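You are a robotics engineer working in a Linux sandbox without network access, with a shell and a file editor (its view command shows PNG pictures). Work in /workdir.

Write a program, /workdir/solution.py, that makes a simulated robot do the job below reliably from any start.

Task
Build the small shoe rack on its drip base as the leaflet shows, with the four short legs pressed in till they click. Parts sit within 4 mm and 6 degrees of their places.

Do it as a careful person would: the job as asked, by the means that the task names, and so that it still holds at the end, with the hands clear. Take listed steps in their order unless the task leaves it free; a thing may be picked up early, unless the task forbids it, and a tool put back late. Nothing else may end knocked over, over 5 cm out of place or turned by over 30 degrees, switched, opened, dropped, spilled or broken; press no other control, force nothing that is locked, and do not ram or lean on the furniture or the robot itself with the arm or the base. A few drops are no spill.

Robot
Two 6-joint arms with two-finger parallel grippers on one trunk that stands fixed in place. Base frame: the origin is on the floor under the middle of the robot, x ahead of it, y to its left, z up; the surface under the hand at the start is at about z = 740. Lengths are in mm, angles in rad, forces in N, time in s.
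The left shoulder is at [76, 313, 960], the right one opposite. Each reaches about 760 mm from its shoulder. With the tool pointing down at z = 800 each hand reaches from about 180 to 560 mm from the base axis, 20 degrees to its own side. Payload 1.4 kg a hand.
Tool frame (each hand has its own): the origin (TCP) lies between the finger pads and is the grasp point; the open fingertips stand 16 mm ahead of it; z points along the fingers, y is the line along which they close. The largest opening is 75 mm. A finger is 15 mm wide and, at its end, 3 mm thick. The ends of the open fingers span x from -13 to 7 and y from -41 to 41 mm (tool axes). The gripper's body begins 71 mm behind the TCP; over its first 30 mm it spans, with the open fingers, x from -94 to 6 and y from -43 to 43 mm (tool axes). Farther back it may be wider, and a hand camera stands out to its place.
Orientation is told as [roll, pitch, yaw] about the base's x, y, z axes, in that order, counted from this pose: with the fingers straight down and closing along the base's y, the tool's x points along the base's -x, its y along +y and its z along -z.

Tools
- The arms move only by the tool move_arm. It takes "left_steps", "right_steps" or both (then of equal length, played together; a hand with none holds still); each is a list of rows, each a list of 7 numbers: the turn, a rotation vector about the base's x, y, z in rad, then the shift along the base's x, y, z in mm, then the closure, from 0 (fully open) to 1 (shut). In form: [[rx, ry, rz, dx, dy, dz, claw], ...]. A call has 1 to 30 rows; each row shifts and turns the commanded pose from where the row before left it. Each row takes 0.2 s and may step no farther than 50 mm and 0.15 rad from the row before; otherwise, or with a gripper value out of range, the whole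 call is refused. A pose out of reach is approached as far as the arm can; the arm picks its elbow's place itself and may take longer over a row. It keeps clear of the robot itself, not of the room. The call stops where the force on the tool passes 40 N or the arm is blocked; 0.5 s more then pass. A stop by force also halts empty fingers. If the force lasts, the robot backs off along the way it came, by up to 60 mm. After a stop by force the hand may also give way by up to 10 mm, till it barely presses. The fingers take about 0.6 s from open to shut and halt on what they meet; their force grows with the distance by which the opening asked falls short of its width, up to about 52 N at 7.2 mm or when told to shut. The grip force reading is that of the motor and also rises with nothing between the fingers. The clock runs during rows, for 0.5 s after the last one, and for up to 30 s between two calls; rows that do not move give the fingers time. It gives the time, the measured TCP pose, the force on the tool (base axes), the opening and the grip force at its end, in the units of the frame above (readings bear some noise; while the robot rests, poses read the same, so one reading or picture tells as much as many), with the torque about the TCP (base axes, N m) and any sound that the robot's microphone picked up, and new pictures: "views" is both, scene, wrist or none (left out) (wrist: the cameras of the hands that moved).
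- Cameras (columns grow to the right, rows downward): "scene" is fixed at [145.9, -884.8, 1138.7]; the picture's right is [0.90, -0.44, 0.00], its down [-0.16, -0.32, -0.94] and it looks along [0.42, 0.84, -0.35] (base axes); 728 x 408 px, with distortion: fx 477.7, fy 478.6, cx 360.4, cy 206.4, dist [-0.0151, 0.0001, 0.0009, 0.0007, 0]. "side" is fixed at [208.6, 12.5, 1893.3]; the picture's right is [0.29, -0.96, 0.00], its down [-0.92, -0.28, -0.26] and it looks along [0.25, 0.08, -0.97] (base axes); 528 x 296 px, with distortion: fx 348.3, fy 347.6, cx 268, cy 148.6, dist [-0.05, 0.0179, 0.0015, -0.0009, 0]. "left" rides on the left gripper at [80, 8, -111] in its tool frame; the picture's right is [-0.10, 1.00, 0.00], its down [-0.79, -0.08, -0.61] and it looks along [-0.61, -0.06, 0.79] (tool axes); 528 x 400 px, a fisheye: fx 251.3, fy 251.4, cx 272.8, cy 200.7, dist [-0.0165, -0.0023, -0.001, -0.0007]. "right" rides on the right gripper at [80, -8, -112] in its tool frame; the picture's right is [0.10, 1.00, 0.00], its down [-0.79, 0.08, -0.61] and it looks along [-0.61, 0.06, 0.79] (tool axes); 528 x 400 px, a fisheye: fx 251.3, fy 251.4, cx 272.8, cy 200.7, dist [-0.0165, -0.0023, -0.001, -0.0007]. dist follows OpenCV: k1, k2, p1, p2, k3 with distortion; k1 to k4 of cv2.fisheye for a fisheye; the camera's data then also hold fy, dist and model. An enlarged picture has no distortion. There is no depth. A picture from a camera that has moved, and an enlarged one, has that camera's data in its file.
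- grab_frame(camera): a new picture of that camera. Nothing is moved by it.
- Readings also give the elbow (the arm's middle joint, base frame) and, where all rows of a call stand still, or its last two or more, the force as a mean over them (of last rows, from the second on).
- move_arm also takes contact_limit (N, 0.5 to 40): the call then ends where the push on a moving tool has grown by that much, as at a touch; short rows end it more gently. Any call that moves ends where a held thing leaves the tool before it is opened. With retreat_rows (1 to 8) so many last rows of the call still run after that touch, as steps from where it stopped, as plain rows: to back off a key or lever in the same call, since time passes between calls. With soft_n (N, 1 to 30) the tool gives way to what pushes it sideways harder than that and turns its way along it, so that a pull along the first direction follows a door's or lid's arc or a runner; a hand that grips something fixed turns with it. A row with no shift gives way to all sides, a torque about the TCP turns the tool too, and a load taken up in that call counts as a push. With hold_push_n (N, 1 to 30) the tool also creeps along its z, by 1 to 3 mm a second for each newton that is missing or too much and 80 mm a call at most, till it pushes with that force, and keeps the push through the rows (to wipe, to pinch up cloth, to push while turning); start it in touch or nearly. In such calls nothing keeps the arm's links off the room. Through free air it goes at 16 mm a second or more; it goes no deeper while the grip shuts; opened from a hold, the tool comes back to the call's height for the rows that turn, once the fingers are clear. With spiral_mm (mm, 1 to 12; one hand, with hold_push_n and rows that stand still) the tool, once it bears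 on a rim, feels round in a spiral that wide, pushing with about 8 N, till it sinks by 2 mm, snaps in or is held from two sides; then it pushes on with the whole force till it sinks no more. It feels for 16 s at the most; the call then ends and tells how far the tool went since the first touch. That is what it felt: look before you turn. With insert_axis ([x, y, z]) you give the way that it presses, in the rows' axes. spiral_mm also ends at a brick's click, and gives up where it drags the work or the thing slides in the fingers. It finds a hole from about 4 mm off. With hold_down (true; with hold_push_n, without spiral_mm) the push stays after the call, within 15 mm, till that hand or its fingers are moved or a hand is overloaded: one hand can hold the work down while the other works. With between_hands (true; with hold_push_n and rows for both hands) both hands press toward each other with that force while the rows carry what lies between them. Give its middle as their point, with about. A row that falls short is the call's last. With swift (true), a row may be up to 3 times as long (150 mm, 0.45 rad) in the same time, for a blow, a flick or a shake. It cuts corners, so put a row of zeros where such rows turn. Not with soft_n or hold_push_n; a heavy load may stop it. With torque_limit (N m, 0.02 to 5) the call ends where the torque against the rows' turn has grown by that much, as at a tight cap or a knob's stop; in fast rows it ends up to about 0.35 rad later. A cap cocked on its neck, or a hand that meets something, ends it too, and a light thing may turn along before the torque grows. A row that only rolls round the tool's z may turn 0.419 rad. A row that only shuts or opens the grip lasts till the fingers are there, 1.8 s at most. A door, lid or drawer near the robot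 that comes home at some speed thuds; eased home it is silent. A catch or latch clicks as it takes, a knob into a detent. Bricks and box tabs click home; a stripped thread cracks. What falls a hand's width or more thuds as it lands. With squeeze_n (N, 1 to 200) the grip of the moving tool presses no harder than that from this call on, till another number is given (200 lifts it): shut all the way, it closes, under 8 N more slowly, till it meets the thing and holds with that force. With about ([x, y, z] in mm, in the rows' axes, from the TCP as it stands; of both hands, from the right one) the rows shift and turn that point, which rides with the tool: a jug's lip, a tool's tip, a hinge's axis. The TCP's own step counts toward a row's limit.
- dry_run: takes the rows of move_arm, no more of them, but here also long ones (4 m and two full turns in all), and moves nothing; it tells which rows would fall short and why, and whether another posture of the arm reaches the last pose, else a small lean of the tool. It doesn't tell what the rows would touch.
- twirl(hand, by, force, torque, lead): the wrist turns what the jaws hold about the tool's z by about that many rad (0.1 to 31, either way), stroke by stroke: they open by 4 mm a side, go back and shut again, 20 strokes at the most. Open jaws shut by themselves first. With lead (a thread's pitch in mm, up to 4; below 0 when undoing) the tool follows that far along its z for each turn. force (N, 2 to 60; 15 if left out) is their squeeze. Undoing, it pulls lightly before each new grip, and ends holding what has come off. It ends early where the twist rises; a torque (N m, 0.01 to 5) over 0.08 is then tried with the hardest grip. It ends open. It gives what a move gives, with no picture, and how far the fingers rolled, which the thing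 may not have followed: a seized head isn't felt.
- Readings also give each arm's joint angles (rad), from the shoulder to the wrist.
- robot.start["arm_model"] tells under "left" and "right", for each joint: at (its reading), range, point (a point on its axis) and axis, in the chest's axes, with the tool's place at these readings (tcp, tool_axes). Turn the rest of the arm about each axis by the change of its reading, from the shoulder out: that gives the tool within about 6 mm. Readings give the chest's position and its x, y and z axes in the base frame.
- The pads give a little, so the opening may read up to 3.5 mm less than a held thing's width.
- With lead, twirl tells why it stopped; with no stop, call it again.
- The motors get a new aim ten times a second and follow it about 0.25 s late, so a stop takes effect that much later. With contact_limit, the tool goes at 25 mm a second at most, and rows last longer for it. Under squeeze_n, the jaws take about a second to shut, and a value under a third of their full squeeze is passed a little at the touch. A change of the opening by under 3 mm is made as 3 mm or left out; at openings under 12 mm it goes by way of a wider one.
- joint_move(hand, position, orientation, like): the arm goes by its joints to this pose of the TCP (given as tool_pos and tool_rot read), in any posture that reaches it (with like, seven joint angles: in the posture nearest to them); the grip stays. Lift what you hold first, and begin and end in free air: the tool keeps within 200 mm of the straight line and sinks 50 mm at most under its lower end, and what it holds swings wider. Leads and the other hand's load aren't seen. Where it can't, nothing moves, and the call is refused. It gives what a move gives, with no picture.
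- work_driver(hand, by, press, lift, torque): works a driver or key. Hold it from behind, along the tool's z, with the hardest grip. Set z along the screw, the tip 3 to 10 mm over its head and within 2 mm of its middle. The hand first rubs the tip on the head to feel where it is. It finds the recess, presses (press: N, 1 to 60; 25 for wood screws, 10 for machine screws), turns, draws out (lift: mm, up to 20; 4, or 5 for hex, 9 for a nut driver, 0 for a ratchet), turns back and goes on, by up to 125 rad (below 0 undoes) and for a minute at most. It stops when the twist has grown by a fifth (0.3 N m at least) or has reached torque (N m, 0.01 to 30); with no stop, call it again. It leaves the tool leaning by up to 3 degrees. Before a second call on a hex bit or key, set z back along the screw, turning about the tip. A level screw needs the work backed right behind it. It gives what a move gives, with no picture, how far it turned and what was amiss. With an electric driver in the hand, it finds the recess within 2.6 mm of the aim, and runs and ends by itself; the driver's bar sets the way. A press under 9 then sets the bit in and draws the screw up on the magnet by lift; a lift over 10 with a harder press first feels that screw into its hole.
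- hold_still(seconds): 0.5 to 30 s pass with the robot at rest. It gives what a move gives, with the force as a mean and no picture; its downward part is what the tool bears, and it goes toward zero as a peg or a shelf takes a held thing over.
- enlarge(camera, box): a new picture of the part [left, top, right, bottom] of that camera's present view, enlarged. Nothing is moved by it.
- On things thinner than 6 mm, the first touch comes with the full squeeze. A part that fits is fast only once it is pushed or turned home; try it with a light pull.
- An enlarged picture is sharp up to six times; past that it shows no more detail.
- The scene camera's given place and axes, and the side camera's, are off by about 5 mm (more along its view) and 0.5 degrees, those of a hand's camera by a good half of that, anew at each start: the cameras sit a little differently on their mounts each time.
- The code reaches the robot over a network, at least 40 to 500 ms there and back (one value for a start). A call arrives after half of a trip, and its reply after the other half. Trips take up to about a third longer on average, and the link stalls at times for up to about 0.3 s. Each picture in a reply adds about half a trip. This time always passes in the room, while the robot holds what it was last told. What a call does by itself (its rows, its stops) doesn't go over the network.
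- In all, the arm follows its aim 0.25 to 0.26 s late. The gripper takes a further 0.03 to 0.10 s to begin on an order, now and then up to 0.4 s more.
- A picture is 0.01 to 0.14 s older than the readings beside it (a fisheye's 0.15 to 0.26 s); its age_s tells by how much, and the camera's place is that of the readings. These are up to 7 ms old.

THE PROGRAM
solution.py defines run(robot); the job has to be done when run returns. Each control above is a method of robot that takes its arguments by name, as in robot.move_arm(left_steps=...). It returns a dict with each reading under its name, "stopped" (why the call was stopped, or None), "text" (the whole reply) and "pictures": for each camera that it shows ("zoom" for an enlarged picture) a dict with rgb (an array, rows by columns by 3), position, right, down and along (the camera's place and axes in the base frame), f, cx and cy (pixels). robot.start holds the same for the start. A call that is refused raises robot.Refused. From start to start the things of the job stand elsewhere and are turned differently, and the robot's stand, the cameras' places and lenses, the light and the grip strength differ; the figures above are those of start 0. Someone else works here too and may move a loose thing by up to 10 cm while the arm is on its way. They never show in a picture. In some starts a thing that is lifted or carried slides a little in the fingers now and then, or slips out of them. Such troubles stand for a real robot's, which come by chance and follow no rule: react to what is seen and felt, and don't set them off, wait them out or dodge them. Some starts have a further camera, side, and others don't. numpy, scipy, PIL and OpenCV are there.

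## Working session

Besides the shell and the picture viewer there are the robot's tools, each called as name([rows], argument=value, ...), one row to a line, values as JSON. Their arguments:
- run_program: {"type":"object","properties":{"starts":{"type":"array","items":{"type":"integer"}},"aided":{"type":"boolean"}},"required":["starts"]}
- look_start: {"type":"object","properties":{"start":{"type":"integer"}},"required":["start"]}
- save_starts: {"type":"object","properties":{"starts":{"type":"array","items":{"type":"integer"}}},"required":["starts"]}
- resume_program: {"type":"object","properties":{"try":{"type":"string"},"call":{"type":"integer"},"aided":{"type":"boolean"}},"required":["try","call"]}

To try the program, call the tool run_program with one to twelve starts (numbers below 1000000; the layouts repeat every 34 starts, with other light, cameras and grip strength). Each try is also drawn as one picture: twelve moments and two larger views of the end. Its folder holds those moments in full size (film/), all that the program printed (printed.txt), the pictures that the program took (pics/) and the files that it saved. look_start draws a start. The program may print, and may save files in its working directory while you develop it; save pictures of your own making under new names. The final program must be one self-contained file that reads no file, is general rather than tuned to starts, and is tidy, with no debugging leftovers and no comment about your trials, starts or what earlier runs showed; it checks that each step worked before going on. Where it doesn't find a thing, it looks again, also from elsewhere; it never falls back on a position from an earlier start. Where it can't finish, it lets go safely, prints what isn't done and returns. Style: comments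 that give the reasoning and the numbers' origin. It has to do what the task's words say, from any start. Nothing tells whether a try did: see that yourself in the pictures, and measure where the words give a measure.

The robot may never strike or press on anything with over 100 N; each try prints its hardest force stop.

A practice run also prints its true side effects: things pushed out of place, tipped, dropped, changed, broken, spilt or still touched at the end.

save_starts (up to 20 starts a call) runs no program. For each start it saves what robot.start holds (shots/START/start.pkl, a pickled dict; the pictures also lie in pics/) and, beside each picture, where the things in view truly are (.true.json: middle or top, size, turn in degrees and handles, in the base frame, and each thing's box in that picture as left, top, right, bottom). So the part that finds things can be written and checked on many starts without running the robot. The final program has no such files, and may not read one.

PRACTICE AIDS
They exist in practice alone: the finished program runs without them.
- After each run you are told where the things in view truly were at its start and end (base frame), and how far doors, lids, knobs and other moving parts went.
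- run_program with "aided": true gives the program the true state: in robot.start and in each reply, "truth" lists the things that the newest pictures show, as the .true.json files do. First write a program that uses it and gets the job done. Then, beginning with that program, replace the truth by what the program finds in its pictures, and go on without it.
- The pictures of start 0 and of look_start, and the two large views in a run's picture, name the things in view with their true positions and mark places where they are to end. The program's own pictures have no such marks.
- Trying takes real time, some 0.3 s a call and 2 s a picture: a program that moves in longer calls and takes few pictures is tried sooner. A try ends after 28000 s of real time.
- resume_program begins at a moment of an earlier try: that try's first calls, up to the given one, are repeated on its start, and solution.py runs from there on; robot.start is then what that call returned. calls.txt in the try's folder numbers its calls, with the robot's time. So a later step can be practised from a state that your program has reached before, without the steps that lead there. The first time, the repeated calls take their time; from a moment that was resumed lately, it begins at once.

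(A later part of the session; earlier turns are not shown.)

```bash
cd /workdir && cat src/d_arm.py src/e_plan.py
```

```text
# ------------------------------------------------------------------------------------------------
# Moving: the readings are off by some mm and degrees, and the joints are soft and have friction.
# ------------------------------------------------------------------------------------------------
class Trouble(Exception):
    """A step didn't go as it was meant to."""


class Calibration:
    """Learns from each look where the tool truly is for given joint readings (a Gaussian process).

    The error is the sum of offsets in the joints, in the room's axes and in the tool's axes, of a
    part that changes smoothly with the posture, and of a small one that holds only near here and now.
    """
    JOINTS = np.array([0.7, 0.7, 0.7, 2, 2, 2]) * DEG
    ROOM, TOOL = spread(4, 4, 4, 2, 2, 2), spread(2, 2, 2, 1, 1, 1)
    SMOOTH, LOCAL = spread(1.5, 1.5, 1.5, 0.4, 0.4, 0.4), spread(0.8, 0.8, 0.8, 0.2, 0.2, 0.2)
    KEEP = 60  # looks

    def __init__(self, side):
        self.side, self.looks = side, []
        self.solve()

    def features(self, frames):
        R = frames[-1][..., :3, :3]
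        tool = np.block([[R, 0 * R], [0 * R, R]])
        room = np.broadcast_to(np.diag(self.ROOM), tool.shape)
        return np.concatenate([jacobian(frames) * self.JOINTS, room, tool * self.TOOL], -1)

    def likeness(self, q, age):
        """Covariance of the smooth and the local part between these postures and the looks'."""
        apart, ages = cdist(q, self.q, "sqeuclidean"), np.arange(len(self.q))[::-1]
        return (np.exp(-apart / 1.0)[..., None] * self.SMOOTH**2
                + np.exp(-apart / 0.1 - abs(np.reshape(age, (-1, 1)) - ages) / 4)[..., None] * self.LOCAL**2)

    def covariance(self, q, age):
        blocks = np.einsum("abi,ij->aibj", self.likeness(q, age), np.eye(6)).reshape(6 * len(q), 6 * len(self.q))
        return blocks + self.features(arm_frames(q, self.side)).reshape(-1, 18) @ self.F.T

    def solve(self):
        n = len(self.looks)
        self.q = np.array([look[0] for look in self.looks]).reshape(n, 6)
        self.F = self.features(arm_frames(self.q, self.side)).reshape(-1, 18)
        K = self.covariance(self.q, np.arange(n)[::-1])
        for k, look in enumerate(self.looks):
            K[6 * k:6 * k + 6, 6 * k:6 * k + 6] += look[2]
        self.inverse = np.linalg.inv(K)
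        self.weights = self.inverse @ np.ravel([look[1] for look in self.looks])

    def add(self, q, true, covariance):
        """A look: the tool's true pose, and its covariance as a twist in the tool's axes. The first looks
        start from far off and have few things to go by, so they count for less."""
        axes, more = np.kron(np.eye(2), true[:3, :3]), 1 + 15 / (1 + len(self.looks)) ** 2
        noise = axes @ covariance @ axes.T + np.diag((more * spread(0.2, 0.2, 0.2, 0.06, 0.06, 0.06)) ** 2)
        self.looks = self.looks[1 - self.KEEP:] + [(q, way(forward(q, self.side), true), noise)]
        self.solve()

    def sway(self):
        """How the looks' errors would change if all things were shifted (x, y) or turned over the table."""
        A = np.zeros((len(self.q), 6, 3))
        A[:, 0, 0] = A[:, 1, 1] = A[:, 5, 2] = 1
        A[:, :3, 2] = np.cross(EZ, forward(self.q, self.side)[:, :3, 3])
        return A.reshape(-1, 3)

    def follow_room(self, change):
        errors = (self.sway() @ change).reshape(-1, 6)
        self.looks = [(q, error + more, noise) for (q, error, noise), more in zip(self.looks, errors)]
        self.solve()

    def error(self, q, frames):
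        near = (self.likeness(q.reshape(-1, 6), 0) * self.weights.reshape(-1, 6)).sum(1)
        return self.features(frames) @ (self.F.T @ self.weights) + near.reshape(q.shape)

    def true(self, q):
        frames = arm_frames(q, self.side)
        return moved(frames[-1], self.error(q, frames))

    def joints(self, T, rounds=4):
        """The readings at which the tool truly has these poses."""
        q = inverse(T, self.side)
        for _ in range(rounds):
            q = inverse(moved(T, -self.error(q, arm_frames(q, self.side))), self.side)
        return q

    def doubt(self, q):
        """Standard deviations of the tool's true pose, as a twist in its own axes."""
        frames = arm_frames(q, self.side)
        F, k = self.features(frames), self.covariance(q[None], 0)
        C = F @ F.T + np.diag(self.SMOOTH**2 + self.LOCAL**2) - k @ self.inverse @ k.T
        axes = np.kron(np.eye(2), frames[-1][:3, :3])
        return np.sqrt(np.diag(axes.T @ C @ axes))


class Arm:
    """One arm with its hand and camera. Poses given to it and taken from it are true ones."""
    # From hysteresis loops and from presses on the table: the part of a command that friction swallows,
    # the gears' slack that the readings don't show (both rad), and the joints' stiffness (N mm per rad).
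    FRICTION = np.array([4, 13, 8.5, 7, 7.5, 7]) / 1000
    SLACK = np.array([2.8, 0, 0, 0, 1.8, 1]) / 1000
    STIFFNESS = np.array([80, 80, 80, 40, 10, 10]) * 1000.0
    # Swings of the command, in units of FRICTION, that die away and leave each joint amid its play.
    SHAKE = np.outer([1.7, 1.7, -1.45, -1.45, 1.2, 1.2, -1, -1, 0.8, 0.8, -0.6, -0.6, 0], [1, 1, -1, 1, 1, 1])

    def __init__(self, robot, side):
        self.robot, self.side, self.calibration = robot, side, Calibration(side)
        self.hand = Body("hand")
        self.eye = Body("eye", None, self.hand, MOUNT[side], spread(1.6, 1.6, 3.5, 0.3, 0.3, 0.3))
        self.grip = Body("grip", None, self.hand)  # how the held part has shifted between the pads
        self.held, self.opening, self.clicked, self.lag = None, 75.0, False, np.zeros(6)
        self.view = View(robot.start["pictures"][side], self.eye)
        self.take_in(robot.start)
        locate([self.view], [self.hand], [self.eye])  # the fingers in the picture tell how the camera sits
        self.eye.put(self.hand, self.eye.rel, np.zeros(6))
        self.command, self.bias, self.play = forward(self.q, side), np.zeros(6), np.zeros(6)

    def take_in(self, reply):
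        self.reply, self.q = reply, inverse(read_pose(reply, self.side), self.side) - self.lag
        self.width, self.has_looked = reply[self.side + "_grip_width"], False
        self.hand.shape = HandShape(self.width)
        self.reckon()

    def reckon(self):
        self.hand.put(None, self.calibration.true(self.q), 1.5 * self.calibration.doubt(self.q))

    @property
    def pose(self):
        return self.hand.rel

    def balls(self, q, opening=None, loaded=True):
        """The hand, what it holds and the arm's links as balls, for a stack of joint angles."""
        tool = hand_balls(self.width if opening is None else opening)
        if loaded and self.held is not None and self.held.kind != "base":
            part = self.held.shape.balls
            tool = np.r_[tool, np.c_[apply(self.grip.rel @ self.held.rel, part[:, :3]), part[:, 3]]]
        frames, true = arm_frames(q, self.side), self.calibration.true(q)
        return np.concatenate([placed(true, tool), placed(true @ np.linalg.solve(frames[-1], frames[3]), WRIST_BALLS),
                               placed(frames[2], FOREARM_BALLS), placed(frames[1], UPPER_ARM_BALLS)], 1)

    def send(self, angles):
        """Plays these commanded joint angles, one a row; rows that would be too long are split."""
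        rows = []
        for T in forward(np.array(angles), self.side):
            step = way(self.command, T)
            n = int(max(norm(step[:3]) / 49, norm(step[3:]) / 0.145)) + 1
            rows += [[*(step[3:] / n).tolist(), *(step[:3] / n).tolist(), 1 - self.opening / 75.5]] * n
            self.command = T
        while rows:
            rows, now = rows[30:], rows[:30]
            self.take_in(self.robot.move_arm(**{self.side + "_steps": now}))
            self.clicked |= "snap" in self.reply["text"]
            if self.reply["stopped"]:
                self.command, self.bias, self.play = forward(self.q, self.side), np.zeros(6), np.zeros(6)
                raise Trouble(f"the {self.side} arm was stopped: {self.reply['stopped']}")

    def lead(self, q, force):
        """The command's lead over q that makes the tool push with this force."""
        return jacobian(arm_frames(q, self.side))[:3].T @ np.array(force, float) / self.STIFFNESS

    def follow(self, path, force=(0, 0, 0), learn=0.6, rest=1):
        """Goes through these joint angles. Each joint's command leads by its friction, in the way that
        it moves; what is still missing at the end goes into the bias, by the share `learn`."""
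        angles, before = [], self.q
        for q in path:
            self.play = np.clip(self.play + (q - before) / 0.0015, -1, 1)
            angles.append(q + self.bias + self.play * (self.FRICTION + self.SLACK) + self.lead(q, force))
            before = q
        self.lag = self.play * self.SLACK
        self.send(angles + angles[-1:] * rest)
        if learn and norm(way(forward(path[-1], self.side), forward(self.q, self.side))[:3]) > 25:
            self.relax()
            raise Trouble(f"the {self.side} arm fell short")
        self.bias += learn * abs(self.play) * np.clip(path[-1] - self.q, -0.03, 0.03)

    def line(self, T, step=8.0, **how):
        """Moves the tool straight to T, by `step` mm a row."""
        v = way(self.pose, T)
        n = int(max(norm(v[:3]), 200 * norm(v[3:])) / step) + 1
        shares = np.arange(1, n + 1)[:, None] / n
        self.follow(self.calibration.joints(moved(np.tile(self.pose, (n, 1, 1)), shares * v)), **how)

    def shake(self, T, force=(0, 0, 0), learn=1.0, size=1.0):
        q = self.calibration.joints(T)
        self.play, self.lag = np.zeros(6), np.zeros(6)
        self.send(q + self.bias + self.lead(q, force) + size * self.SHAKE * (self.FRICTION + self.SLACK))
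        self.bias += learn * np.clip(q - self.q, -0.03, 0.03)

    def miss(self, T, points):
        """How far (level, upright) these points of the tool's axes are from where T would have them."""
        off = apply(T, points) - apply(self.pose, points)
        return norm(off[:, :2]).max(), abs(off[:, 2]).max()

    def settle(self, T, points=((0, 0, 0),), within=0.8, tries=3):
        """Comes to rest at T in free air."""
        for _ in range(tries):
            level, upright = self.miss(T, points)
            if level < within and upright < 3 * within:
                break
            self.shake(T)

    def set_opening(self, opening):
        if opening != self.opening:
            self.opening = opening
            self.send([inverse(self.command, self.side)] * 4)

    def relax(self):
        """Takes away the push by commanding the place where the arm is."""
        self.play = np.zeros(6)
        start = inverse(self.command, self.side)
        self.send(np.linspace(start, self.q + self.bias, 4)[1:])


def placed(poses, balls):
    """Balls given in a thing's axes, in the robot's axes for each of a stack of its poses."""
    middles = balls[:, :3] @ poses[:, :3, :3].transpose(0, 2, 1) + poses[:, None, :3, 3]
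    return np.concatenate([middles, np.broadcast_to(balls[:, 3:], middles.shape[:2] + (1,))], 2)

# ------------------------------------------------------------------------------------------------
# Planning: which hand takes which part by which grip, and by which way it gets there.
# ------------------------------------------------------------------------------------------------
FAR = 30.0      # mm: gaps wider than this aren't told apart
MARGIN = 7.0    # mm between each open finger and the part


def clearance(balls, bodies, others=()):
    """For each set of balls in a stack, the least gap to the table, the bodies and other balls."""
    points, radii = balls[..., :3], balls[..., 3]
    gaps = np.minimum(points[..., 2] - TABLE - radii, FAR)
    low, high = (points - radii[..., None]).min(1), (points + radii[..., None]).max(1)
    for body in bodies:
        T, shape = body.pose, body.shape
        middle, half = apply(T, (shape.low + shape.high) / 2), abs(T[:3, :3]) @ (shape.high - shape.low) / 2
        rows = np.flatnonzero(((low < middle + half + FAR) & (high > middle - half - FAR)).all(1))
        local = apply(inv(T), points[rows])
        i, j = np.nonzero(norm(np.maximum(np.maximum(shape.low - local, local - shape.high), 0)) - radii[rows] < FAR)
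        for k in range(0, len(i), 20000):
            a, b = i[k:k + 20000], j[k:k + 20000]
            gaps[rows[a], b] = np.minimum(gaps[rows[a], b], shape.distance(local[a, b]) - radii[rows[a], b])
    if len(others):
        reach = others[:, 3:] + FAR
        for k in np.flatnonzero(((low < (others[:, :3] + reach).max(0)) & (high > (others[:, :3] - reach).min(0))).all(1)):
            gaps[k] = np.minimum(gaps[k], (cdist(points[k], others[:, :3]) - others[:, 3]).min(1) - radii[k])
    return gaps.min(1)


def stand_gap(q):
    """The hand's gap to the room that the robot keeps it out of: its stand and the arm's foot.

    The sizes are those at which dry_run reports the robot's body; they hold to about 8 mm.
    """
    hand = np.array([[87, 0, -120, 10], [-3, -12, 8, 9], [-3, 12, 8, 9], [-44, 0, -166, 25]]
                    + [[x, y, -76, 21] for x in (-78, -10) for y in (-30, 30)], float)
    x, y, z, radius = np.moveaxis(placed(forward(q, "left"), hand), 2, 0)
    foot = arm_foot("left")
    blocks = np.array([[x - 175, z - 861], [np.hypot(x - foot[0], y - foot[1]) - 65, z - 1040]])
    gaps = np.hypot(*np.maximum(blocks, 0).swapaxes(0, 1)) + np.minimum(blocks.max(1), 0)
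    return (gaps.min(0) - radius).min(1)


def posture_cost(q):
    """Grows as joints near their ends and the hand nears the stand: no room is left there to correct."""
    room = np.minimum(q - JOINT_LOW, JOINT_HIGH - q)
    good, cost = room.min(-1) > 0, np.full(q.shape[:-1], np.inf)
    q, room = q[good], room[good]
    cost[good] = (((0.12 / (room + 0.05)) ** 2 + 400 * np.maximum(0.04 - room, 0)).sum(1)
                  + 0.3 * q[:, 4] ** 2 + 0.05 * q[:, 5] ** 2 + gap_cost(stand_gap(q) / 2.5))
    return cost


def gap_cost(gap):
    """A gap of 3 mm is about what the hand may be off by after a look."""
    return np.where(gap > 0, (4 / np.maximum(gap - 1, 2)) ** 2 + 8 * np.maximum(3 - gap, 0), np.inf)


def make_grips(kind):
    """The tool's poses in a part's axes, and how little each is liked.

    The fingers close across the part and lean along it. A lean of 20 to 40 degrees lays the longest
    line of the part on the pads, and lets the camera see the part's end.
    """
    grips = []
    for lean in range(-60, 81, 10):
        liking = ((lean - 30) / 45) ** 2
        if kind in ("leg", "post"):
            length, depths = (LEG, (9, 18)) if kind == "leg" else (POST, (20, 36))
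            grips += [(pose(aim(0, lean * DEG), [0, 0, length - s]), liking + 0.5 * (s < 12)) for s in depths]
        elif kind == "rod" and -20 <= lean <= 60:
            grips += [(pose(aim(90 * DEG, lean * DEG), [0, y, 0]) @ shift(0, 0, -3), liking + (y / 40) ** 2)
                      for y in (-45, -20, 0)]
        elif kind == "bar" and -30 <= lean <= 60:
            grips += [(pose(aim(k * 90 * DEG, lean * DEG), [0, k * y, 27]), liking + (y / 40) ** 2)
                      for y in (-40, -20, 0, 20) for k in (-1, 1)]
        elif kind == "handle" and -20 <= lean <= 60:
            grips += [(pose(rot_y(side * DEG) @ aim(90 * DEG, lean * DEG), [0, y, HOOP_TOP]),
                       liking + (y / 45) ** 2 + (side / 60) ** 2) for y in (-35, 0, 35) for side in range(-60, 61, 15)]
        elif kind == "base" and 0 <= lean <= 60:  # a boss, by the fingertips, which stay above the rim
            grips += [(pose(aim(yaw * DEG, lean * DEG), [SOCKET_X, y, 26]) @ shift(0, 0, -9), liking)
                      for y in (-SOCKET_Y, SOCKET_Y) for yaw in range(0, 360, 20)]
    return np.array([g for g, _ in grips]), np.array([liking for _, liking in grips])


def make_twins(kind):
    """The changes of a part's axes that leave it looking the same."""
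    spins = np.arange(24) * 15 * DEG
    if kind in ("leg", "post"):
        flip = pose(rot_x(np.pi), [0, 0, LEG if kind == "leg" else POST])
        return np.array([end @ pose(rot_z(a)) for end in (np.eye(4), flip) for a in spins])
    if kind == "rod":
        return np.array([pose(rot_z(end) @ rot_y(a)) for end in (0, np.pi) for a in spins])
    return np.array([pose(rot_z(end)) for end in ((0,) if kind == "bar" else (0, np.pi))])


GRIPS = {kind: make_grips(kind) for kind in WIDTH}
TWINS = {kind: make_twins(kind) for kind in WIDTH}
LIFT = {"base": 0, "bar": 36, "leg": 34, "post": 34, "rod": 26, "handle": 34}  # out of a socket, and 12 mm more


def reach_table(arm, kind, place, grips, bodies=None):
    """For each grip, the cost of holding a part at `place` and of lifting it from there, and the twin of
    `place` that gives it. Without bodies, only the joints count."""
    tools = (place @ TWINS[kind])[:, None] @ grips
    cost = np.full(tools.shape[:2], np.inf)
    q = inverse(tools, arm.side)
    near = (tools[..., 2, 2] < 0.3) & (np.minimum(q - JOINT_LOW, JOINT_HIGH - q)[..., [0, 1, 3, 4, 5]].min(-1) > -0.25)
    if near.any():
        cost[near] = sum(posture_cost(arm.calibration.joints(raised(tools[near], z), 2)) for z in (0, LIFT[kind])) / 2
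    good = np.isfinite(cost)
    if bodies is not None and good.any():
        balls = arm.balls(arm.calibration.joints(tools[good], 3), WIDTH[kind] + 2 * MARGIN, loaded=False)
        cost[good] += gap_cost(np.minimum(clearance(balls, bodies), clearance(balls + [0, 0, 20, 0], bodies)))
    return cost.min(0), place @ TWINS[kind][cost.argmin(0)]


def crowding(kind):
    """For each grip, a cost for taking up the half of the part that the other hand needs in a handover."""
    balls = placed(GRIPS[kind][0], hand_balls(WIDTH[kind]))
    along = balls[..., 1] if kind in ("handle", "rod", "bar") else SHAPES[kind].high[2] / 2 - balls[..., 2]
    return np.maximum((along + balls[..., 3]).max(1) + 6, 0) / 10


def meeting_poses(side):
    """Tool poses in the free room before the chest, where both hands reach with ease."""
    return np.array([pose(aim(-SIDE[side] * yaw * DEG, tilt * DEG) @ rot_z(roll * DEG), [x, y, z])
                     for x, y, z in ((330, 0, 960), (420, 0, 960), (330, 0, 1060), (420, 0, 1060))
                     for yaw in range(0, 91, 15) for tilt in range(15, 106, 15) for roll in range(-105, 106, 15)])


def plan_handover(giver, taker, kind, grip, wanted, bodies):
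    """The giver holds a part by `grip`; `wanted` is what each grip would cost the taker afterward.
    Returns the cost, the giver's pose, and the part's twin and the grip for the taker."""
    grips, opening = GRIPS[kind][0], WIDTH[kind] + 2 * MARGIN
    choice = [k for k in np.argsort(wanted + crowding(kind))[:24] if np.isfinite(wanted[k])]
    pairs = np.array(list(itertools.product(range(len(TWINS[kind])), choice)), int).reshape(-1, 2)
    relative = inv(grip) @ TWINS[kind][pairs[:, 0]] @ grips[pairs[:, 1]]
    balls = np.r_[hand_balls(WIDTH[kind]), hand_balls(opening)[:52]]
    cost = wanted[pairs[:, 1]]
    for width in (WIDTH[kind], opening):  # lifted by 2 m, the table doesn't count
        gap = clearance(placed(raised(relative, 2000), hand_balls(width)), [], balls + [0, 0, 2000, 0])
        cost = cost + gap_cost(gap - 3) / 2
    best = [k for k in np.argsort(cost)[:150] if np.isfinite(cost[k])]
    meetings = meeting_poses(giver.side)
    own = posture_cost(giver.calibration.joints(meetings, 2))
    meetings, own = meetings[own < 1.5], own[own < 1.5]
    total = own[:, None] + cost[best] + posture_cost(inverse(meetings[:, None] @ relative[best], taker.side))
    results = []
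    for i, j in zip(*np.unravel_index(np.argsort(total, None)[:60], total.shape)):
        tools = meetings[i] @ relative[best[j]] @ np.array([np.eye(4), shift(0, 0, -45)])
        mine, theirs = giver.calibration.joints(meetings[i:i + 1]), taker.calibration.joints(tools)
        fixed, moving = giver.balls(mine, opening, loaded=False), taker.balls(theirs, opening)
        room = min(clearance(fixed, bodies).min(), clearance(moving, bodies).min(),
                   clearance(moving[:, -2 - LINKS:], [], fixed[0]).min(), clearance(fixed[:, -2 - LINKS:], [], moving[0]).min())
        if room > 20:
            twin, k = pairs[best[j]]
            results.append((own[i] + cost[best[j]] + posture_cost(theirs).mean(), meetings[i], TWINS[kind][twin], grips[k]))
            if len(results) > 5:
                break
    return min(results, key=lambda r: r[0], default=(np.inf,))


def plan_route(arm, goal, bodies, other, opening=None):
    """Corners (joint angles) of a free way from where the arm is to `goal`: the shortest through some
    poses above and behind both ends, checked leg by leg. None if there is none."""
    start, rng = arm.q, np.random.default_rng(0)
    ends = arm.calibration.true(np.array([start, goal]))
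    poses = [moved(T, np.r_[up * EZ - back * unit((T[:3, 3] - arm_foot(arm.side)) * [1, 1, 0]), 0, 0, 0])
             for T in ends for up, back in ((25, 0), (60, 0), (110, 0), (25, 40), (70, 70), (150, 50), (200, 120))]
    poses += [T @ shift(0, 0, -back) for T in ends for back in (40, 100)]
    nodes = arm.calibration.joints(np.array(poses))
    share = rng.random((40, 1))
    between = start + share * (goal - start) + rng.normal([0, -0.3, -0.1, 0, 0, 0], [0.2, 0.25, 0.3, 0.4, 0.2, 0.3], (40, 6))
    nodes = np.r_[[start, goal], np.clip(np.r_[nodes, between], JOINT_LOW + 0.03, JOINT_HIGH - 0.03)]
    fixed = other.balls(other.q[None])[0]

    def gaps(q):
        balls = arm.balls(q, opening)
        load = balls[:, len(hand_balls(0)):-LINKS]  # the robot's body doesn't reach past x = 150
        return np.minimum(np.minimum(clearance(balls, bodies, fixed), stand_gap(q) - 6),
                          (load[..., 0] - load[..., 3]).min(1, initial=np.inf) - 150)

    levers = np.array([500, 500, 400, 250, 200, 130])  # mm that the hand moves for one rad of each joint
    tight = gaps(nodes[:2])
    for wanted in (20, 11, 4):
        lengths, checked = cdist(nodes * levers, nodes * levers) + 40, set()
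        for _ in range(150):
            before = dijkstra(lengths, indices=0, return_predecessors=True)[1]
            if before[1] < 0:
                break
            route = [1]
            while route[0]:
                route.insert(0, before[route[0]])
            for a, b in zip(route, route[1:]):
                if (a, b) not in checked:
                    q = np.linspace(nodes[a], nodes[b], 2 + int(lengths[a, b] / 14))
                    needed = np.minimum((tight - 1.5 + wanted / 130 * cdist(q * levers, nodes[:2] * levers)).min(1), wanted)
                    if (gaps(q) < needed).any():
                        lengths[a, b] = lengths[b, a] = 0
                        break
                    checked.add((a, b))
            else:
                return nodes[route]
    return None


def eased(arm, corners):
    """Rows along the corners that start and end each leg gently, so that no corner is cut."""
    path = []
    for a, b in zip(corners, corners[1:]):
        balls = arm.balls(np.linspace(a, b, 6))[..., :3]
        length, done = max(norm(np.diff(balls, axis=0)).max(1).sum(), 1e-3), 0.0
        while done < length:
            done += min(7 + 0.7 * done, 5 + 0.45 * (length - done), 45)
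            path.append(a + (b - a) * min(done / length, 1))
    return path
```

```bash
cd /workdir && cat src/f_scene.py
```

```text
# ------------------------------------------------------------------------------------------------
# The table: what stands on it, where to look at it from, and how to get about over it.
# ------------------------------------------------------------------------------------------------
STANDING = spread(0.7, 0.7, 0, 0, 0, 0.2)  # a thing on the table, from one look to the next
NEW = spread(6, 9, 0, 0, 0, 3)             # a thing that was found by its colour
WHOLE_TABLE = np.array([[170, -660], [960, 660]])  # what the hands can reach of it, and a little more
FITS, GONE = 0.62, 0.45  # share of a thing's edges that is found: about 0.8 in the right place, 0.3 elsewhere


def kit():
    """The things that are sought beside the base, each with what stands in it, all about the origin."""
    def make(kind, parent=None, rel=None, sigma=None):
        return Body(kind, SHAPES[kind], parent, on_table(0, 0, 0) if rel is None else rel, sigma)

    holder, rest, leaflet = make("holder"), make("rest"), make("leaflet")
    parts = [make(kind, holder, shift(HOLDER_ROWS[kind], y, HOLDER_FLOOR), spread(0.3, 0.3, 0, 1, 1, 0))
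             for kind in ("leg", "post") for y in np.linspace(-SOCKET_Y, SOCKET_Y, 4)]
    parts += [make("handle", holder, shift(x, 0, HOLDER_FLOOR), spread(0.5, 0.5, 0, 0, 1, 0.3)) for x in HOLDER_ROWS["handle"]]
    rods = [make("rod", rest, shift((k - 2.5) * ROD_PITCH, 0, 23), spread(0.5, 1.5, 0, 0, 0, 0.1)) for k in range(6)]
    card = make("card", leaflet, pose(rot_y(29.7 * DEG), [0, 0, 46]))
    return [[holder] + parts, [rest] + rods] + [[make("bar")] for _ in range(4)] + [[leaflet, card]]


def lookouts(side):
    """Joint angles, well inside their ranges, at which the camera faces the table."""
    q = np.random.default_rng(0).uniform([-1.4, -0.9, 0.8, -0.6, -0.9, -1.7], [0.6, 1.0, 2.7, 1.38, 0.9, 1.7], (40000, 6))
    q[:, 0] *= SIDE[side]
    eyes = np.concatenate([forward(part, side) @ MOUNT[side] for part in np.split(q, 10)])
    clear = eyes[:, :3, :3] @ unit([0, -0.4, 1])  # the middle of the picture's part above the fingers
    x, y, z = eyes[:, :3, 3].T
    q = q[(clear[:, 2] < -0.25) & (x > 150) & (y * SIDE[side] > -120) & (z > TABLE + 130)]
    return q[stand_gap(q) > 30]


def parked(arm):
    """Joint angles with the hand high up and off to its own side."""
    k = SIDE[arm.side]
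    return inverse(pose(aim(k * 10 * DEG, 30 * DEG), [350, k * 430, 1060]), arm.side)


class Table:
    def __init__(self, robot):
        self.robot, self.things, self.base = robot, [], None
        self.arms = [Arm(robot, side) for side in SIDE]
        self.lookouts = {arm: lookouts(arm.side) for arm in self.arms}

    def other(self, arm):
        return self.arms[arm is self.arms[0]]

    def obstacles(self, *but):
        return [b for b in self.things if b not in but and b.chain()[-1].kind != "hand"]

    def roots(self):
        """The things that stand on the table by themselves, and whose edges are fitted."""
        return [b for b in self.things if b.parent is None and b.sigma.any()]

    def family(self, body):
        return [b for b in self.things if body in b.chain()]

    # -- getting about ---------------------------------------------------------------------------
    def route(self, arm, T, opening=None):
        return plan_route(arm, arm.calibration.joints(T), self.obstacles(), self.other(arm), opening)

    def go(self, arm, T, opening=None):
        """Takes the tool to T by a free way. If there is none, the other arm first makes room."""
        if opening is not None:
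            arm.set_opening(opening)
        corners, other = self.route(arm, T), self.other(arm)
        if corners is None and not other.held:
            self.park(other)
            corners = self.route(arm, T)
        if corners is None:
            raise Trouble(f"no free way for the {arm.side} arm")
        arm.follow(eased(arm, corners), rest=2)

    def park(self, arm):
        corners = self.route(arm, arm.calibration.true(parked(arm))) if norm(arm.q - parked(arm)) > 0.15 else None
        if corners is not None:
            arm.follow(eased(arm, corners), rest=2)

    # -- looking ---------------------------------------------------------------------------------
    def screens(self, arm, *own):
        """Gives what may hide things from this arm's camera: all things, and the other arm as it is now."""
        other = self.other(arm)
        arms = [Body("arm", Balls(other.balls(other.q[None], loaded=False)[0])), *own]
        return lambda: arms + outlined(self.things)

    def picture(self, arm, points=None):
        """A new picture of this arm's camera; with points, an enlarged one of the room around them."""
        if points is None:
            picture = self.robot.grab_frame(camera=arm.side)["pictures"][arm.side]
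        else:  # the 528 px span 170 mm or more: on a finer scale the shapes' own errors would show
            c = apply(inv(arm.eye.pose), points)
            pixels = arm.view.pixels(c)
            half = max(np.ptp(pixels, axis=0).max() / 2 + 12, np.clip(arm.view.focal[0] * 85 / norm(c).mean(), 44, 70))
            middle = np.clip((pixels.min(0) + pixels.max(0)) / 2, half, arm.view.size - half)
            box = np.r_[middle - half, middle + half].astype(int).tolist()
            picture = self.robot.enlarge(camera=arm.side, box=box)["pictures"]["zoom"]
        return View(picture, arm.eye, self.screens(arm, arm.hand))

    def look(self, arms, focus=(), close=None):
        """Fits the hands, what they hold and the things in `focus` to new pictures. `close` gives sets of
        points of which enlarged pictures are taken as well. Returns, for each thing of which enough shows,
        the share of its edges that lie where they should."""
        fresh, views = [arm for arm in arms if not arm.has_looked or close is None], []
        before = {root: root.corners() for root in self.roots()}
        for arm in fresh:
            arm.view = self.picture(arm)
            views.append(arm.view)
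            self.orient(arm)
        loose = list(focus) + [arm.grip for arm in arms if arm.held]
        for body in loose:
            self.fit_one(views, body)
        views += self.close_ups(arms, close()) if close else []
        if len(views) > 1 or not fresh:
            for arm in fresh:
                locate(views, outlined(self.things), [arm.hand], tries=0, rounds=1)
            for body in loose:
                if body.kind == "bar" and body.parent is None:
                    self.face_bar(body, views)
                self.fit_one(views, body)
        shares = self.fit(arms, fresh, views, loose)
        for root, corners in before.items():
            if norm(root.corners() - corners).max() > 22:
                raise Trouble(f"the {root.kind} stands elsewhere than it seemed")
        return shares

    def close_ups(self, arms, sets):
        """Enlarged pictures of sets of points, best by a camera whose hand holds nothing; one does for all
        sets if they lie within 120 px."""
        views = []
        for arm in sorted(arms, key=lambda arm: arm.held is not None):
            able = [arm.view.sees(points, self.things).all() and off_axis(arm, points) < 0.8 for points in sets]
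            mine, sets = ([points for points, can in zip(sets, able) if can == want] for want in (True, False))
            if mine and np.ptp(arm.view.pixels(apply(inv(arm.eye.pose), np.concatenate(mine))), axis=0).max() < 120:
                mine = [np.concatenate(mine)]
            views += [self.picture(arm, points) for points in mine]
        return views

    def fit_one(self, views, body):
        """Fits one thing by itself. A held one that doesn't fit nearby may have slid in the fingers."""
        shown = outlined(self.family(body))
        locate(views, shown, [body], tries=2, rounds=1)
        hit, total = tally(views, shown)
        if body.kind == "grip" and hit < FITS * total:
            near, sigma = body.rel, body.sigma
            body.sigma = sigma * [4, 1, 4, 1, 4, 1]
            locate(views, shown, [body], tries=5)
            better, of = tally(views, shown)
            self.note_find(body, 'slid', hit / total, better / (of + 1e-9), 0)
            if better * total > (hit + 0.1 * total) * of:
                body.home = near = body.rel
            body.rel, body.sigma = near, sigma

    def orient(self, arm):
        """Fits the hand to its picture. A thing that isn't where it was is sought in the same picture."""
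        world = outlined(self.obstacles())
        locate([arm.view], world, [arm.hand], blur=6 if arm.hand.sigma[3:].max() > 2 * DEG else 3)
        score = agreement(samples([arm.view], world))
        for root in self.roots():
            hit, total = sum((score.get(b, 0) for b in self.family(root)), np.zeros(2))
            if total > 25 and hit < GONE * total and self.find(arm.view, self.family(root), around(root.pose), 0.55):
                arm.hand.rel = arm.hand.home
                locate([arm.view], world, [arm.hand, root])

    def fit(self, arms, fresh, views, loose):
        """The last fit of a look, of everything at once. The arms with a fresh picture learn from it."""
        things = outlined(self.things)
        free = [arm.hand for arm in arms] + list(dict.fromkeys(loose + self.roots()))
        covariance = 4 * np.linalg.inv(locate(views, things, free, tries=0))  # neighbouring samples err alike
        own = {body: covariance[6 * k:6 * k + 6, 6 * k:6 * k + 6] for k, body in enumerate(free)}
        for arm in arms:
            hit, total = tally([arm.view], outlined(self.obstacles()))
            self.note_find(arm.hand, 'fit', hit, total, 0)
            if arm in fresh and hit > GONE * total:
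                arm.calibration.add(arm.q, arm.pose, own[arm.hand] * np.outer(arm.hand.sigma, arm.hand.sigma))
            arm.has_looked = True
        score = agreement(samples(views, things))
        for body in self.roots():
            hit, total = sum((score.get(b, 0) for b in self.family(body)), np.zeros(2))
            shrink = np.clip(np.sqrt(np.diag(own[body])), 0.5, 1) if hit > FITS * total > 50 else 1
            body.put(None, body.rel, np.maximum(body.sigma * shrink, STANDING))
        for arm in self.arms:
            arm.grip.home = arm.grip.rel
        return {body: hit / total for body, (hit, total) in score.items() if total > 6}

    def lookout(self, arm, points, worth, field=0.92):
        """The tool pose, well clear of all else, from which the points are best seen within `field` rad of
        the camera's axis, with its worth. worth(places) gives that of each point from each camera place."""
        q, other = self.lookouts[arm], self.other(arm)
        eyes = arm.calibration.true(q) @ arm.eye.rel
        value = worth(eyes[:, :3, 3]) * np.exp(-0.04 * norm(q - arm.q))[:, None]
        for part in np.array_split(np.arange(len(q)), 8):
            value[part] *= in_sight((points - eyes[part, None, :3, 3]) @ eyes[part, :3, :3], field)
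        best = np.argsort(-value.sum(1))[:min(1200, value.any(1).sum())]
        balls = arm.balls(q[best], 0) + [0, 0, 0, 30]
        best = best[clearance(balls, self.obstacles(), other.balls(other.q[None])[0]) > 10][:80]
        screens = self.screens(arm)()
        total, k = max(((value[k] @ ~hidden(eyes[k, :3, 3], points, screens), k) for k in best), default=(0, 0))
        return total, arm.calibration.true(q[k])

    # -- finding ---------------------------------------------------------------------------------
    def sightings(self, view, family, region):
        """Where a thing, with what stands in it, fits a view, the best place first. Gives for each the worth,
        the colour's score, whether the edges of all its parts fit, and the pose."""
        root, results = family[0], []
        before, self.things = (self.things, root.rel, root.sigma), list(dict.fromkeys(self.things + family))
        root.rel = on_table(0, 0, 0)
        for score, T in scan(view, family, region, 6):
            root.put(None, T @ on_table(0, 0, 0), NEW)
            locate([view], outlined(family), [root], rounds=1)
            found = agreement(samples([view], outlined(family))).values()
            hit, total = sum(found, np.zeros(2))
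            self.note_find(root, score, hit, total, min((h / t for h, t in found if t > 10), default=0))
            if hit > (GONE + 0.05) * total > 12:
                fits = hit > FITS * total and all(h > GONE * t for h, t in found if t > 10)
                fits &= root.kind != "leaflet" or score > 0.8  # its print is full of edges
                results.append((hit / (total + 15) + 0.4 * score, score, fits, root.rel))
        self.things = before[0]
        root.put(None, *before[1:])
        return sorted(results, key=lambda r: -r[0])

    def find(self, view, family, region, colour=0.0):
        """Takes a thing into the known ones where it fits a view well, if it does anywhere in the region."""
        for _, score, fits, T in self.sightings(view, family, region):
            if fits and score > colour:
                self.things = list(dict.fromkeys(self.things + family))
                family[0].put(None, T, NEW)
                family[0].facing = 0
                return True
        return False

    def note_find(self, *a):
        pass

    def face_bar(self, bar, views):
        """Tells to which side a bar's pockets open, by fitting it both ways round. Earlier looks count too."""
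        start, sigma, results = bar.rel, bar.sigma, []
        for yaw, earlier in ((0, bar.facing), (np.pi, 0)):
            bar.put(None, start @ pose(rot_z(yaw)), NEW / 2)
            locate(views, [bar], [bar], tries=2)
            hit, total = tally(views, [bar])
            results.append((hit - 0.5 * total + earlier, bar.rel))
        self.note_find(bar, 'face', results[0][0], results[1][0], bar.facing)
        bar.put(None, max(results, key=lambda r: r[0])[1], sigma)
        bar.facing = abs(results[0][0] - results[1][0])

    def recentre(self):
        """The first picture sets the things' axes no better than that hand's readings. This moves all things
        together, over the table, to where the looks of both arms agree best with their readings."""
        both = [(arm.calibration, arm.calibration.sway()) for arm in self.arms]
        change = -np.linalg.solve(sum(A.T @ c.inverse @ A for c, A in both), sum(A.T @ c.weights for c, A in both))
        for body in self.obstacles():
            if body.parent is None:
                body.put(None, pose(rot_z(change[2]), [*change[:2], 0]) @ body.rel, body.sigma)
        for arm in self.arms:
            arm.calibration.follow_room(change)
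            arm.reckon()

    def anchor(self, arm):
        """An arm's first look may be 6 degrees off. It is fitted to the base, which can't be mistaken."""
        base, view = Body("base", SHAPES["base"], None, on_table(0, 0, 0)), View(arm.view.lens, arm.eye, lambda: [arm.hand])
        for score, T in scan(view, [base], WHOLE_TABLE, 1):
            base.put(None, T @ base.rel, 8 * NEW)
            view.screens = lambda: [arm.hand, base]
            refine(samples([view], [base]), [base, arm.hand], 18, (9, 7, 5, 4, 3, 2))
            locate([view], [base], [base, arm.hand], tries=0, rounds=3)
            hit, total = tally([view], [base])
            self.note_find(base, score, hit, total, 0)
            if hit > FITS * total > 70:
                if self.base is None:
                    self.base = base
                    self.things.append(base)
                    base.put(None, base.rel, STANDING)
                twin = max(base.pose @ TWINS["base"], key=lambda T: T[:3, 0] @ self.base.pose[:3, 0])
                arm.hand.rel = self.base.pose @ inv(twin) @ arm.pose
                return True
        arm.reckon()
        return False

    def go_look(self, arms, points, weights, past, field=0.92):
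        """Takes a picture of the points, and if possible of the base, from a place unlike the past ones."""
        if self.base:
            corners = apply(self.base.pose, np.mgrid[-180:181:180, -95:96:95, 20:21].reshape(3, -1).T)
            points = np.r_[points, corners]
            weights = np.r_[weights / weights.sum(), np.full(9, 0.03 if arms[0].calibration.looks else 1)]
            field = np.r_[np.full(len(points) - 9, field), np.full(9, 0.92)]

        def worth(eyes):
            return weights * overlook(eyes, points) * np.clip(cdist(eyes, past).min(1, keepdims=True) / 80, 0.1, 1)

        (total, T), arm = max(((self.lookout(arm, points, worth, field), arm) for arm in arms), key=lambda r: r[0][0])
        if total > 0:
            self.go(arm, T, opening=0)
        arm.view = self.picture(arm)
        past.append(arm.eye.pose[:3, 3])
        return arm

    def confirm(self, family, T, past):
        """Has a close look at a place where a thing seemed to be. Returns the arm that looked."""
        root = family[0]
        root.put(None, T, NEW)
        points = np.concatenate([b.corners() for b in outlined(family)])
        arm = self.go_look(self.arms, points, np.ones(len(points)), past, 0.65 if root.kind == "bar" else 0.85)
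        self.orient(arm)
        views = [arm.view]
        if self.find(arm.view, family, around(T, 50)) and root.kind == "bar":
            views.append(self.picture(arm, root.corners()))
            self.face_bar(root, views)
            hit, total = tally(views, [root])
            self.note_find(root, 'confirm', hit, total, 0)
            if hit < (FITS + 0.05) * total:
                self.things.remove(root)
        self.fit([arm], [arm], views, [])
        return arm

    def seek(self, wanted, middle, width):
        """Looks at the spots seen the least, with each arm in turn, and follows up what shows there, till all
        wanted things are found. They are likeliest within `width` of `middle`. A place that was looked at in
        vain counts for less."""
        spots = np.mgrid[200:800:50, -600:601:50, TABLE + 20:TABLE + 21].reshape(3, -1).T
        need = np.exp(-0.5 * (norm(spots[:, :2] - middle) / width) ** 2) + 0.01
        leads, tried, past, turns = [], [], [np.zeros(3)], itertools.cycle(self.arms)
        for _ in range(12 + 3 * len(wanted)):
            first = {family[0].kind: family for family in wanted[::-1]}
            leads = [(worth * 0.65 ** sum(k == kind and alike(T, U) for k, U in tried), worth, kind, T)
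                     for _, worth, kind, T in leads if kind in first and not any(covers(b, T) for b in self.roots())]
            best = max(leads, key=lambda lead: lead[0], default=[0])
            if best[0] > 0.55 and all(arm.calibration.looks for arm in self.arms):
                tried.append(best[2:])
                arm = self.confirm(first[best[2]], best[3], past)
            else:
                arm = self.go_look([next(turns)], spots, need, past)
                if not (arm.calibration.looks or self.anchor(arm)):
                    continue
                self.orient(arm)
                self.fit([arm], [arm], [arm.view], [])
            for family in wanted:  # the leaflet is only to be kept clear of, and needs no close look
                if family[0].kind == "leaflet" and family[0] not in self.things:
                    self.find(arm.view, family, WHOLE_TABLE)
            wanted = [family for family in wanted if family[0] not in self.things]
            if not wanted:
                return
            need *= 1 - 0.8 * arm.view.sees(spots, self.things) * overlook(arm.eye.pose[None, :3, 3], spots)[0]
            for kind, family in {family[0].kind: family for family in wanted}.items():
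                found = self.sightings(arm.view, family, WHOLE_TABLE)
                leads += [(0, worth, kind, T) for k, (worth, _, _, T) in enumerate(found)
                          if not any(alike(T, better[3]) for better in found[:k])]
        if wanted[0][0].kind != "leaflet":
            raise Trouble(f"the {wanted[0][0].kind if self.base else 'base'} can't be found")

    def survey(self):
        """Finds all things. Till then the hands keep over the posts' height, and off the leaflet's side."""
        unknown = Body("unknown", block_shape(([150, -900, 0], [1200, 900, 140]), ([560, -900, 0], [1200, 900, 270])),
                       None, on_table(0, 0, 0))
        self.things = [unknown]
        self.seek(kit(), [500, 0], 260)
        self.things.remove(unknown)
        self.recentre()


def outlined(bodies):
    return [b for b in bodies if len(b.shape.edges)]


def around(T, distance=125):
    """The region near a pose; by default, where a thing may be that someone has moved by up to 10 cm."""
    return T[:2, 3] + [[-distance], [distance]]


def covers(body, T):
    """Whether a pose's origin lies over or under the body, or within 10 mm of that."""
    place = (inv(body.pose) @ T)[:2, 3]
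    return ((place > body.shape.low[:2] - 10) & (place < body.shape.high[:2] + 10)).all()


def alike(A, B):
    """Whether two long things at these poses would stand in each other's way, one along the other."""
    across, along = abs((inv(A) @ B)[:2, 3])
    return across < 24 and along < 130 and abs(wrap(yaw_of(A) - yaw_of(B), np.pi)) < 30 * DEG


def off_axis(arm, points):
    """The angle from the axis of the arm's camera to the middle of the points."""
    return np.arccos(unit(apply(inv(arm.eye.pose), points).mean(0))[2])


def in_sight(c, field):
    """Which points, in the camera's axes, show well: off the picture's border and the shut fingers."""
    across, down = np.moveaxis(unit(c[..., :2]) * np.arctan2(norm(c[..., :2]), c[..., 2])[..., None], -1, 0)
    return (np.hypot(across, down) < field) & (abs(down) < 0.72) & (down < 0.9 * np.maximum(abs(across) - 0.15, 0) - 0.2)


def overlook(eyes, spots):
    """How well (0 to 1) each spot on the table is seen from each place: from near, and from above."""
    distance = cdist(eyes, spots)
    steep = (eyes[:, 2:] - spots[:, 2]) / distance
    return np.clip((750 - distance) / 300, 0, 1) * np.clip((steep - 0.35) / 0.35, 0, 1)
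```

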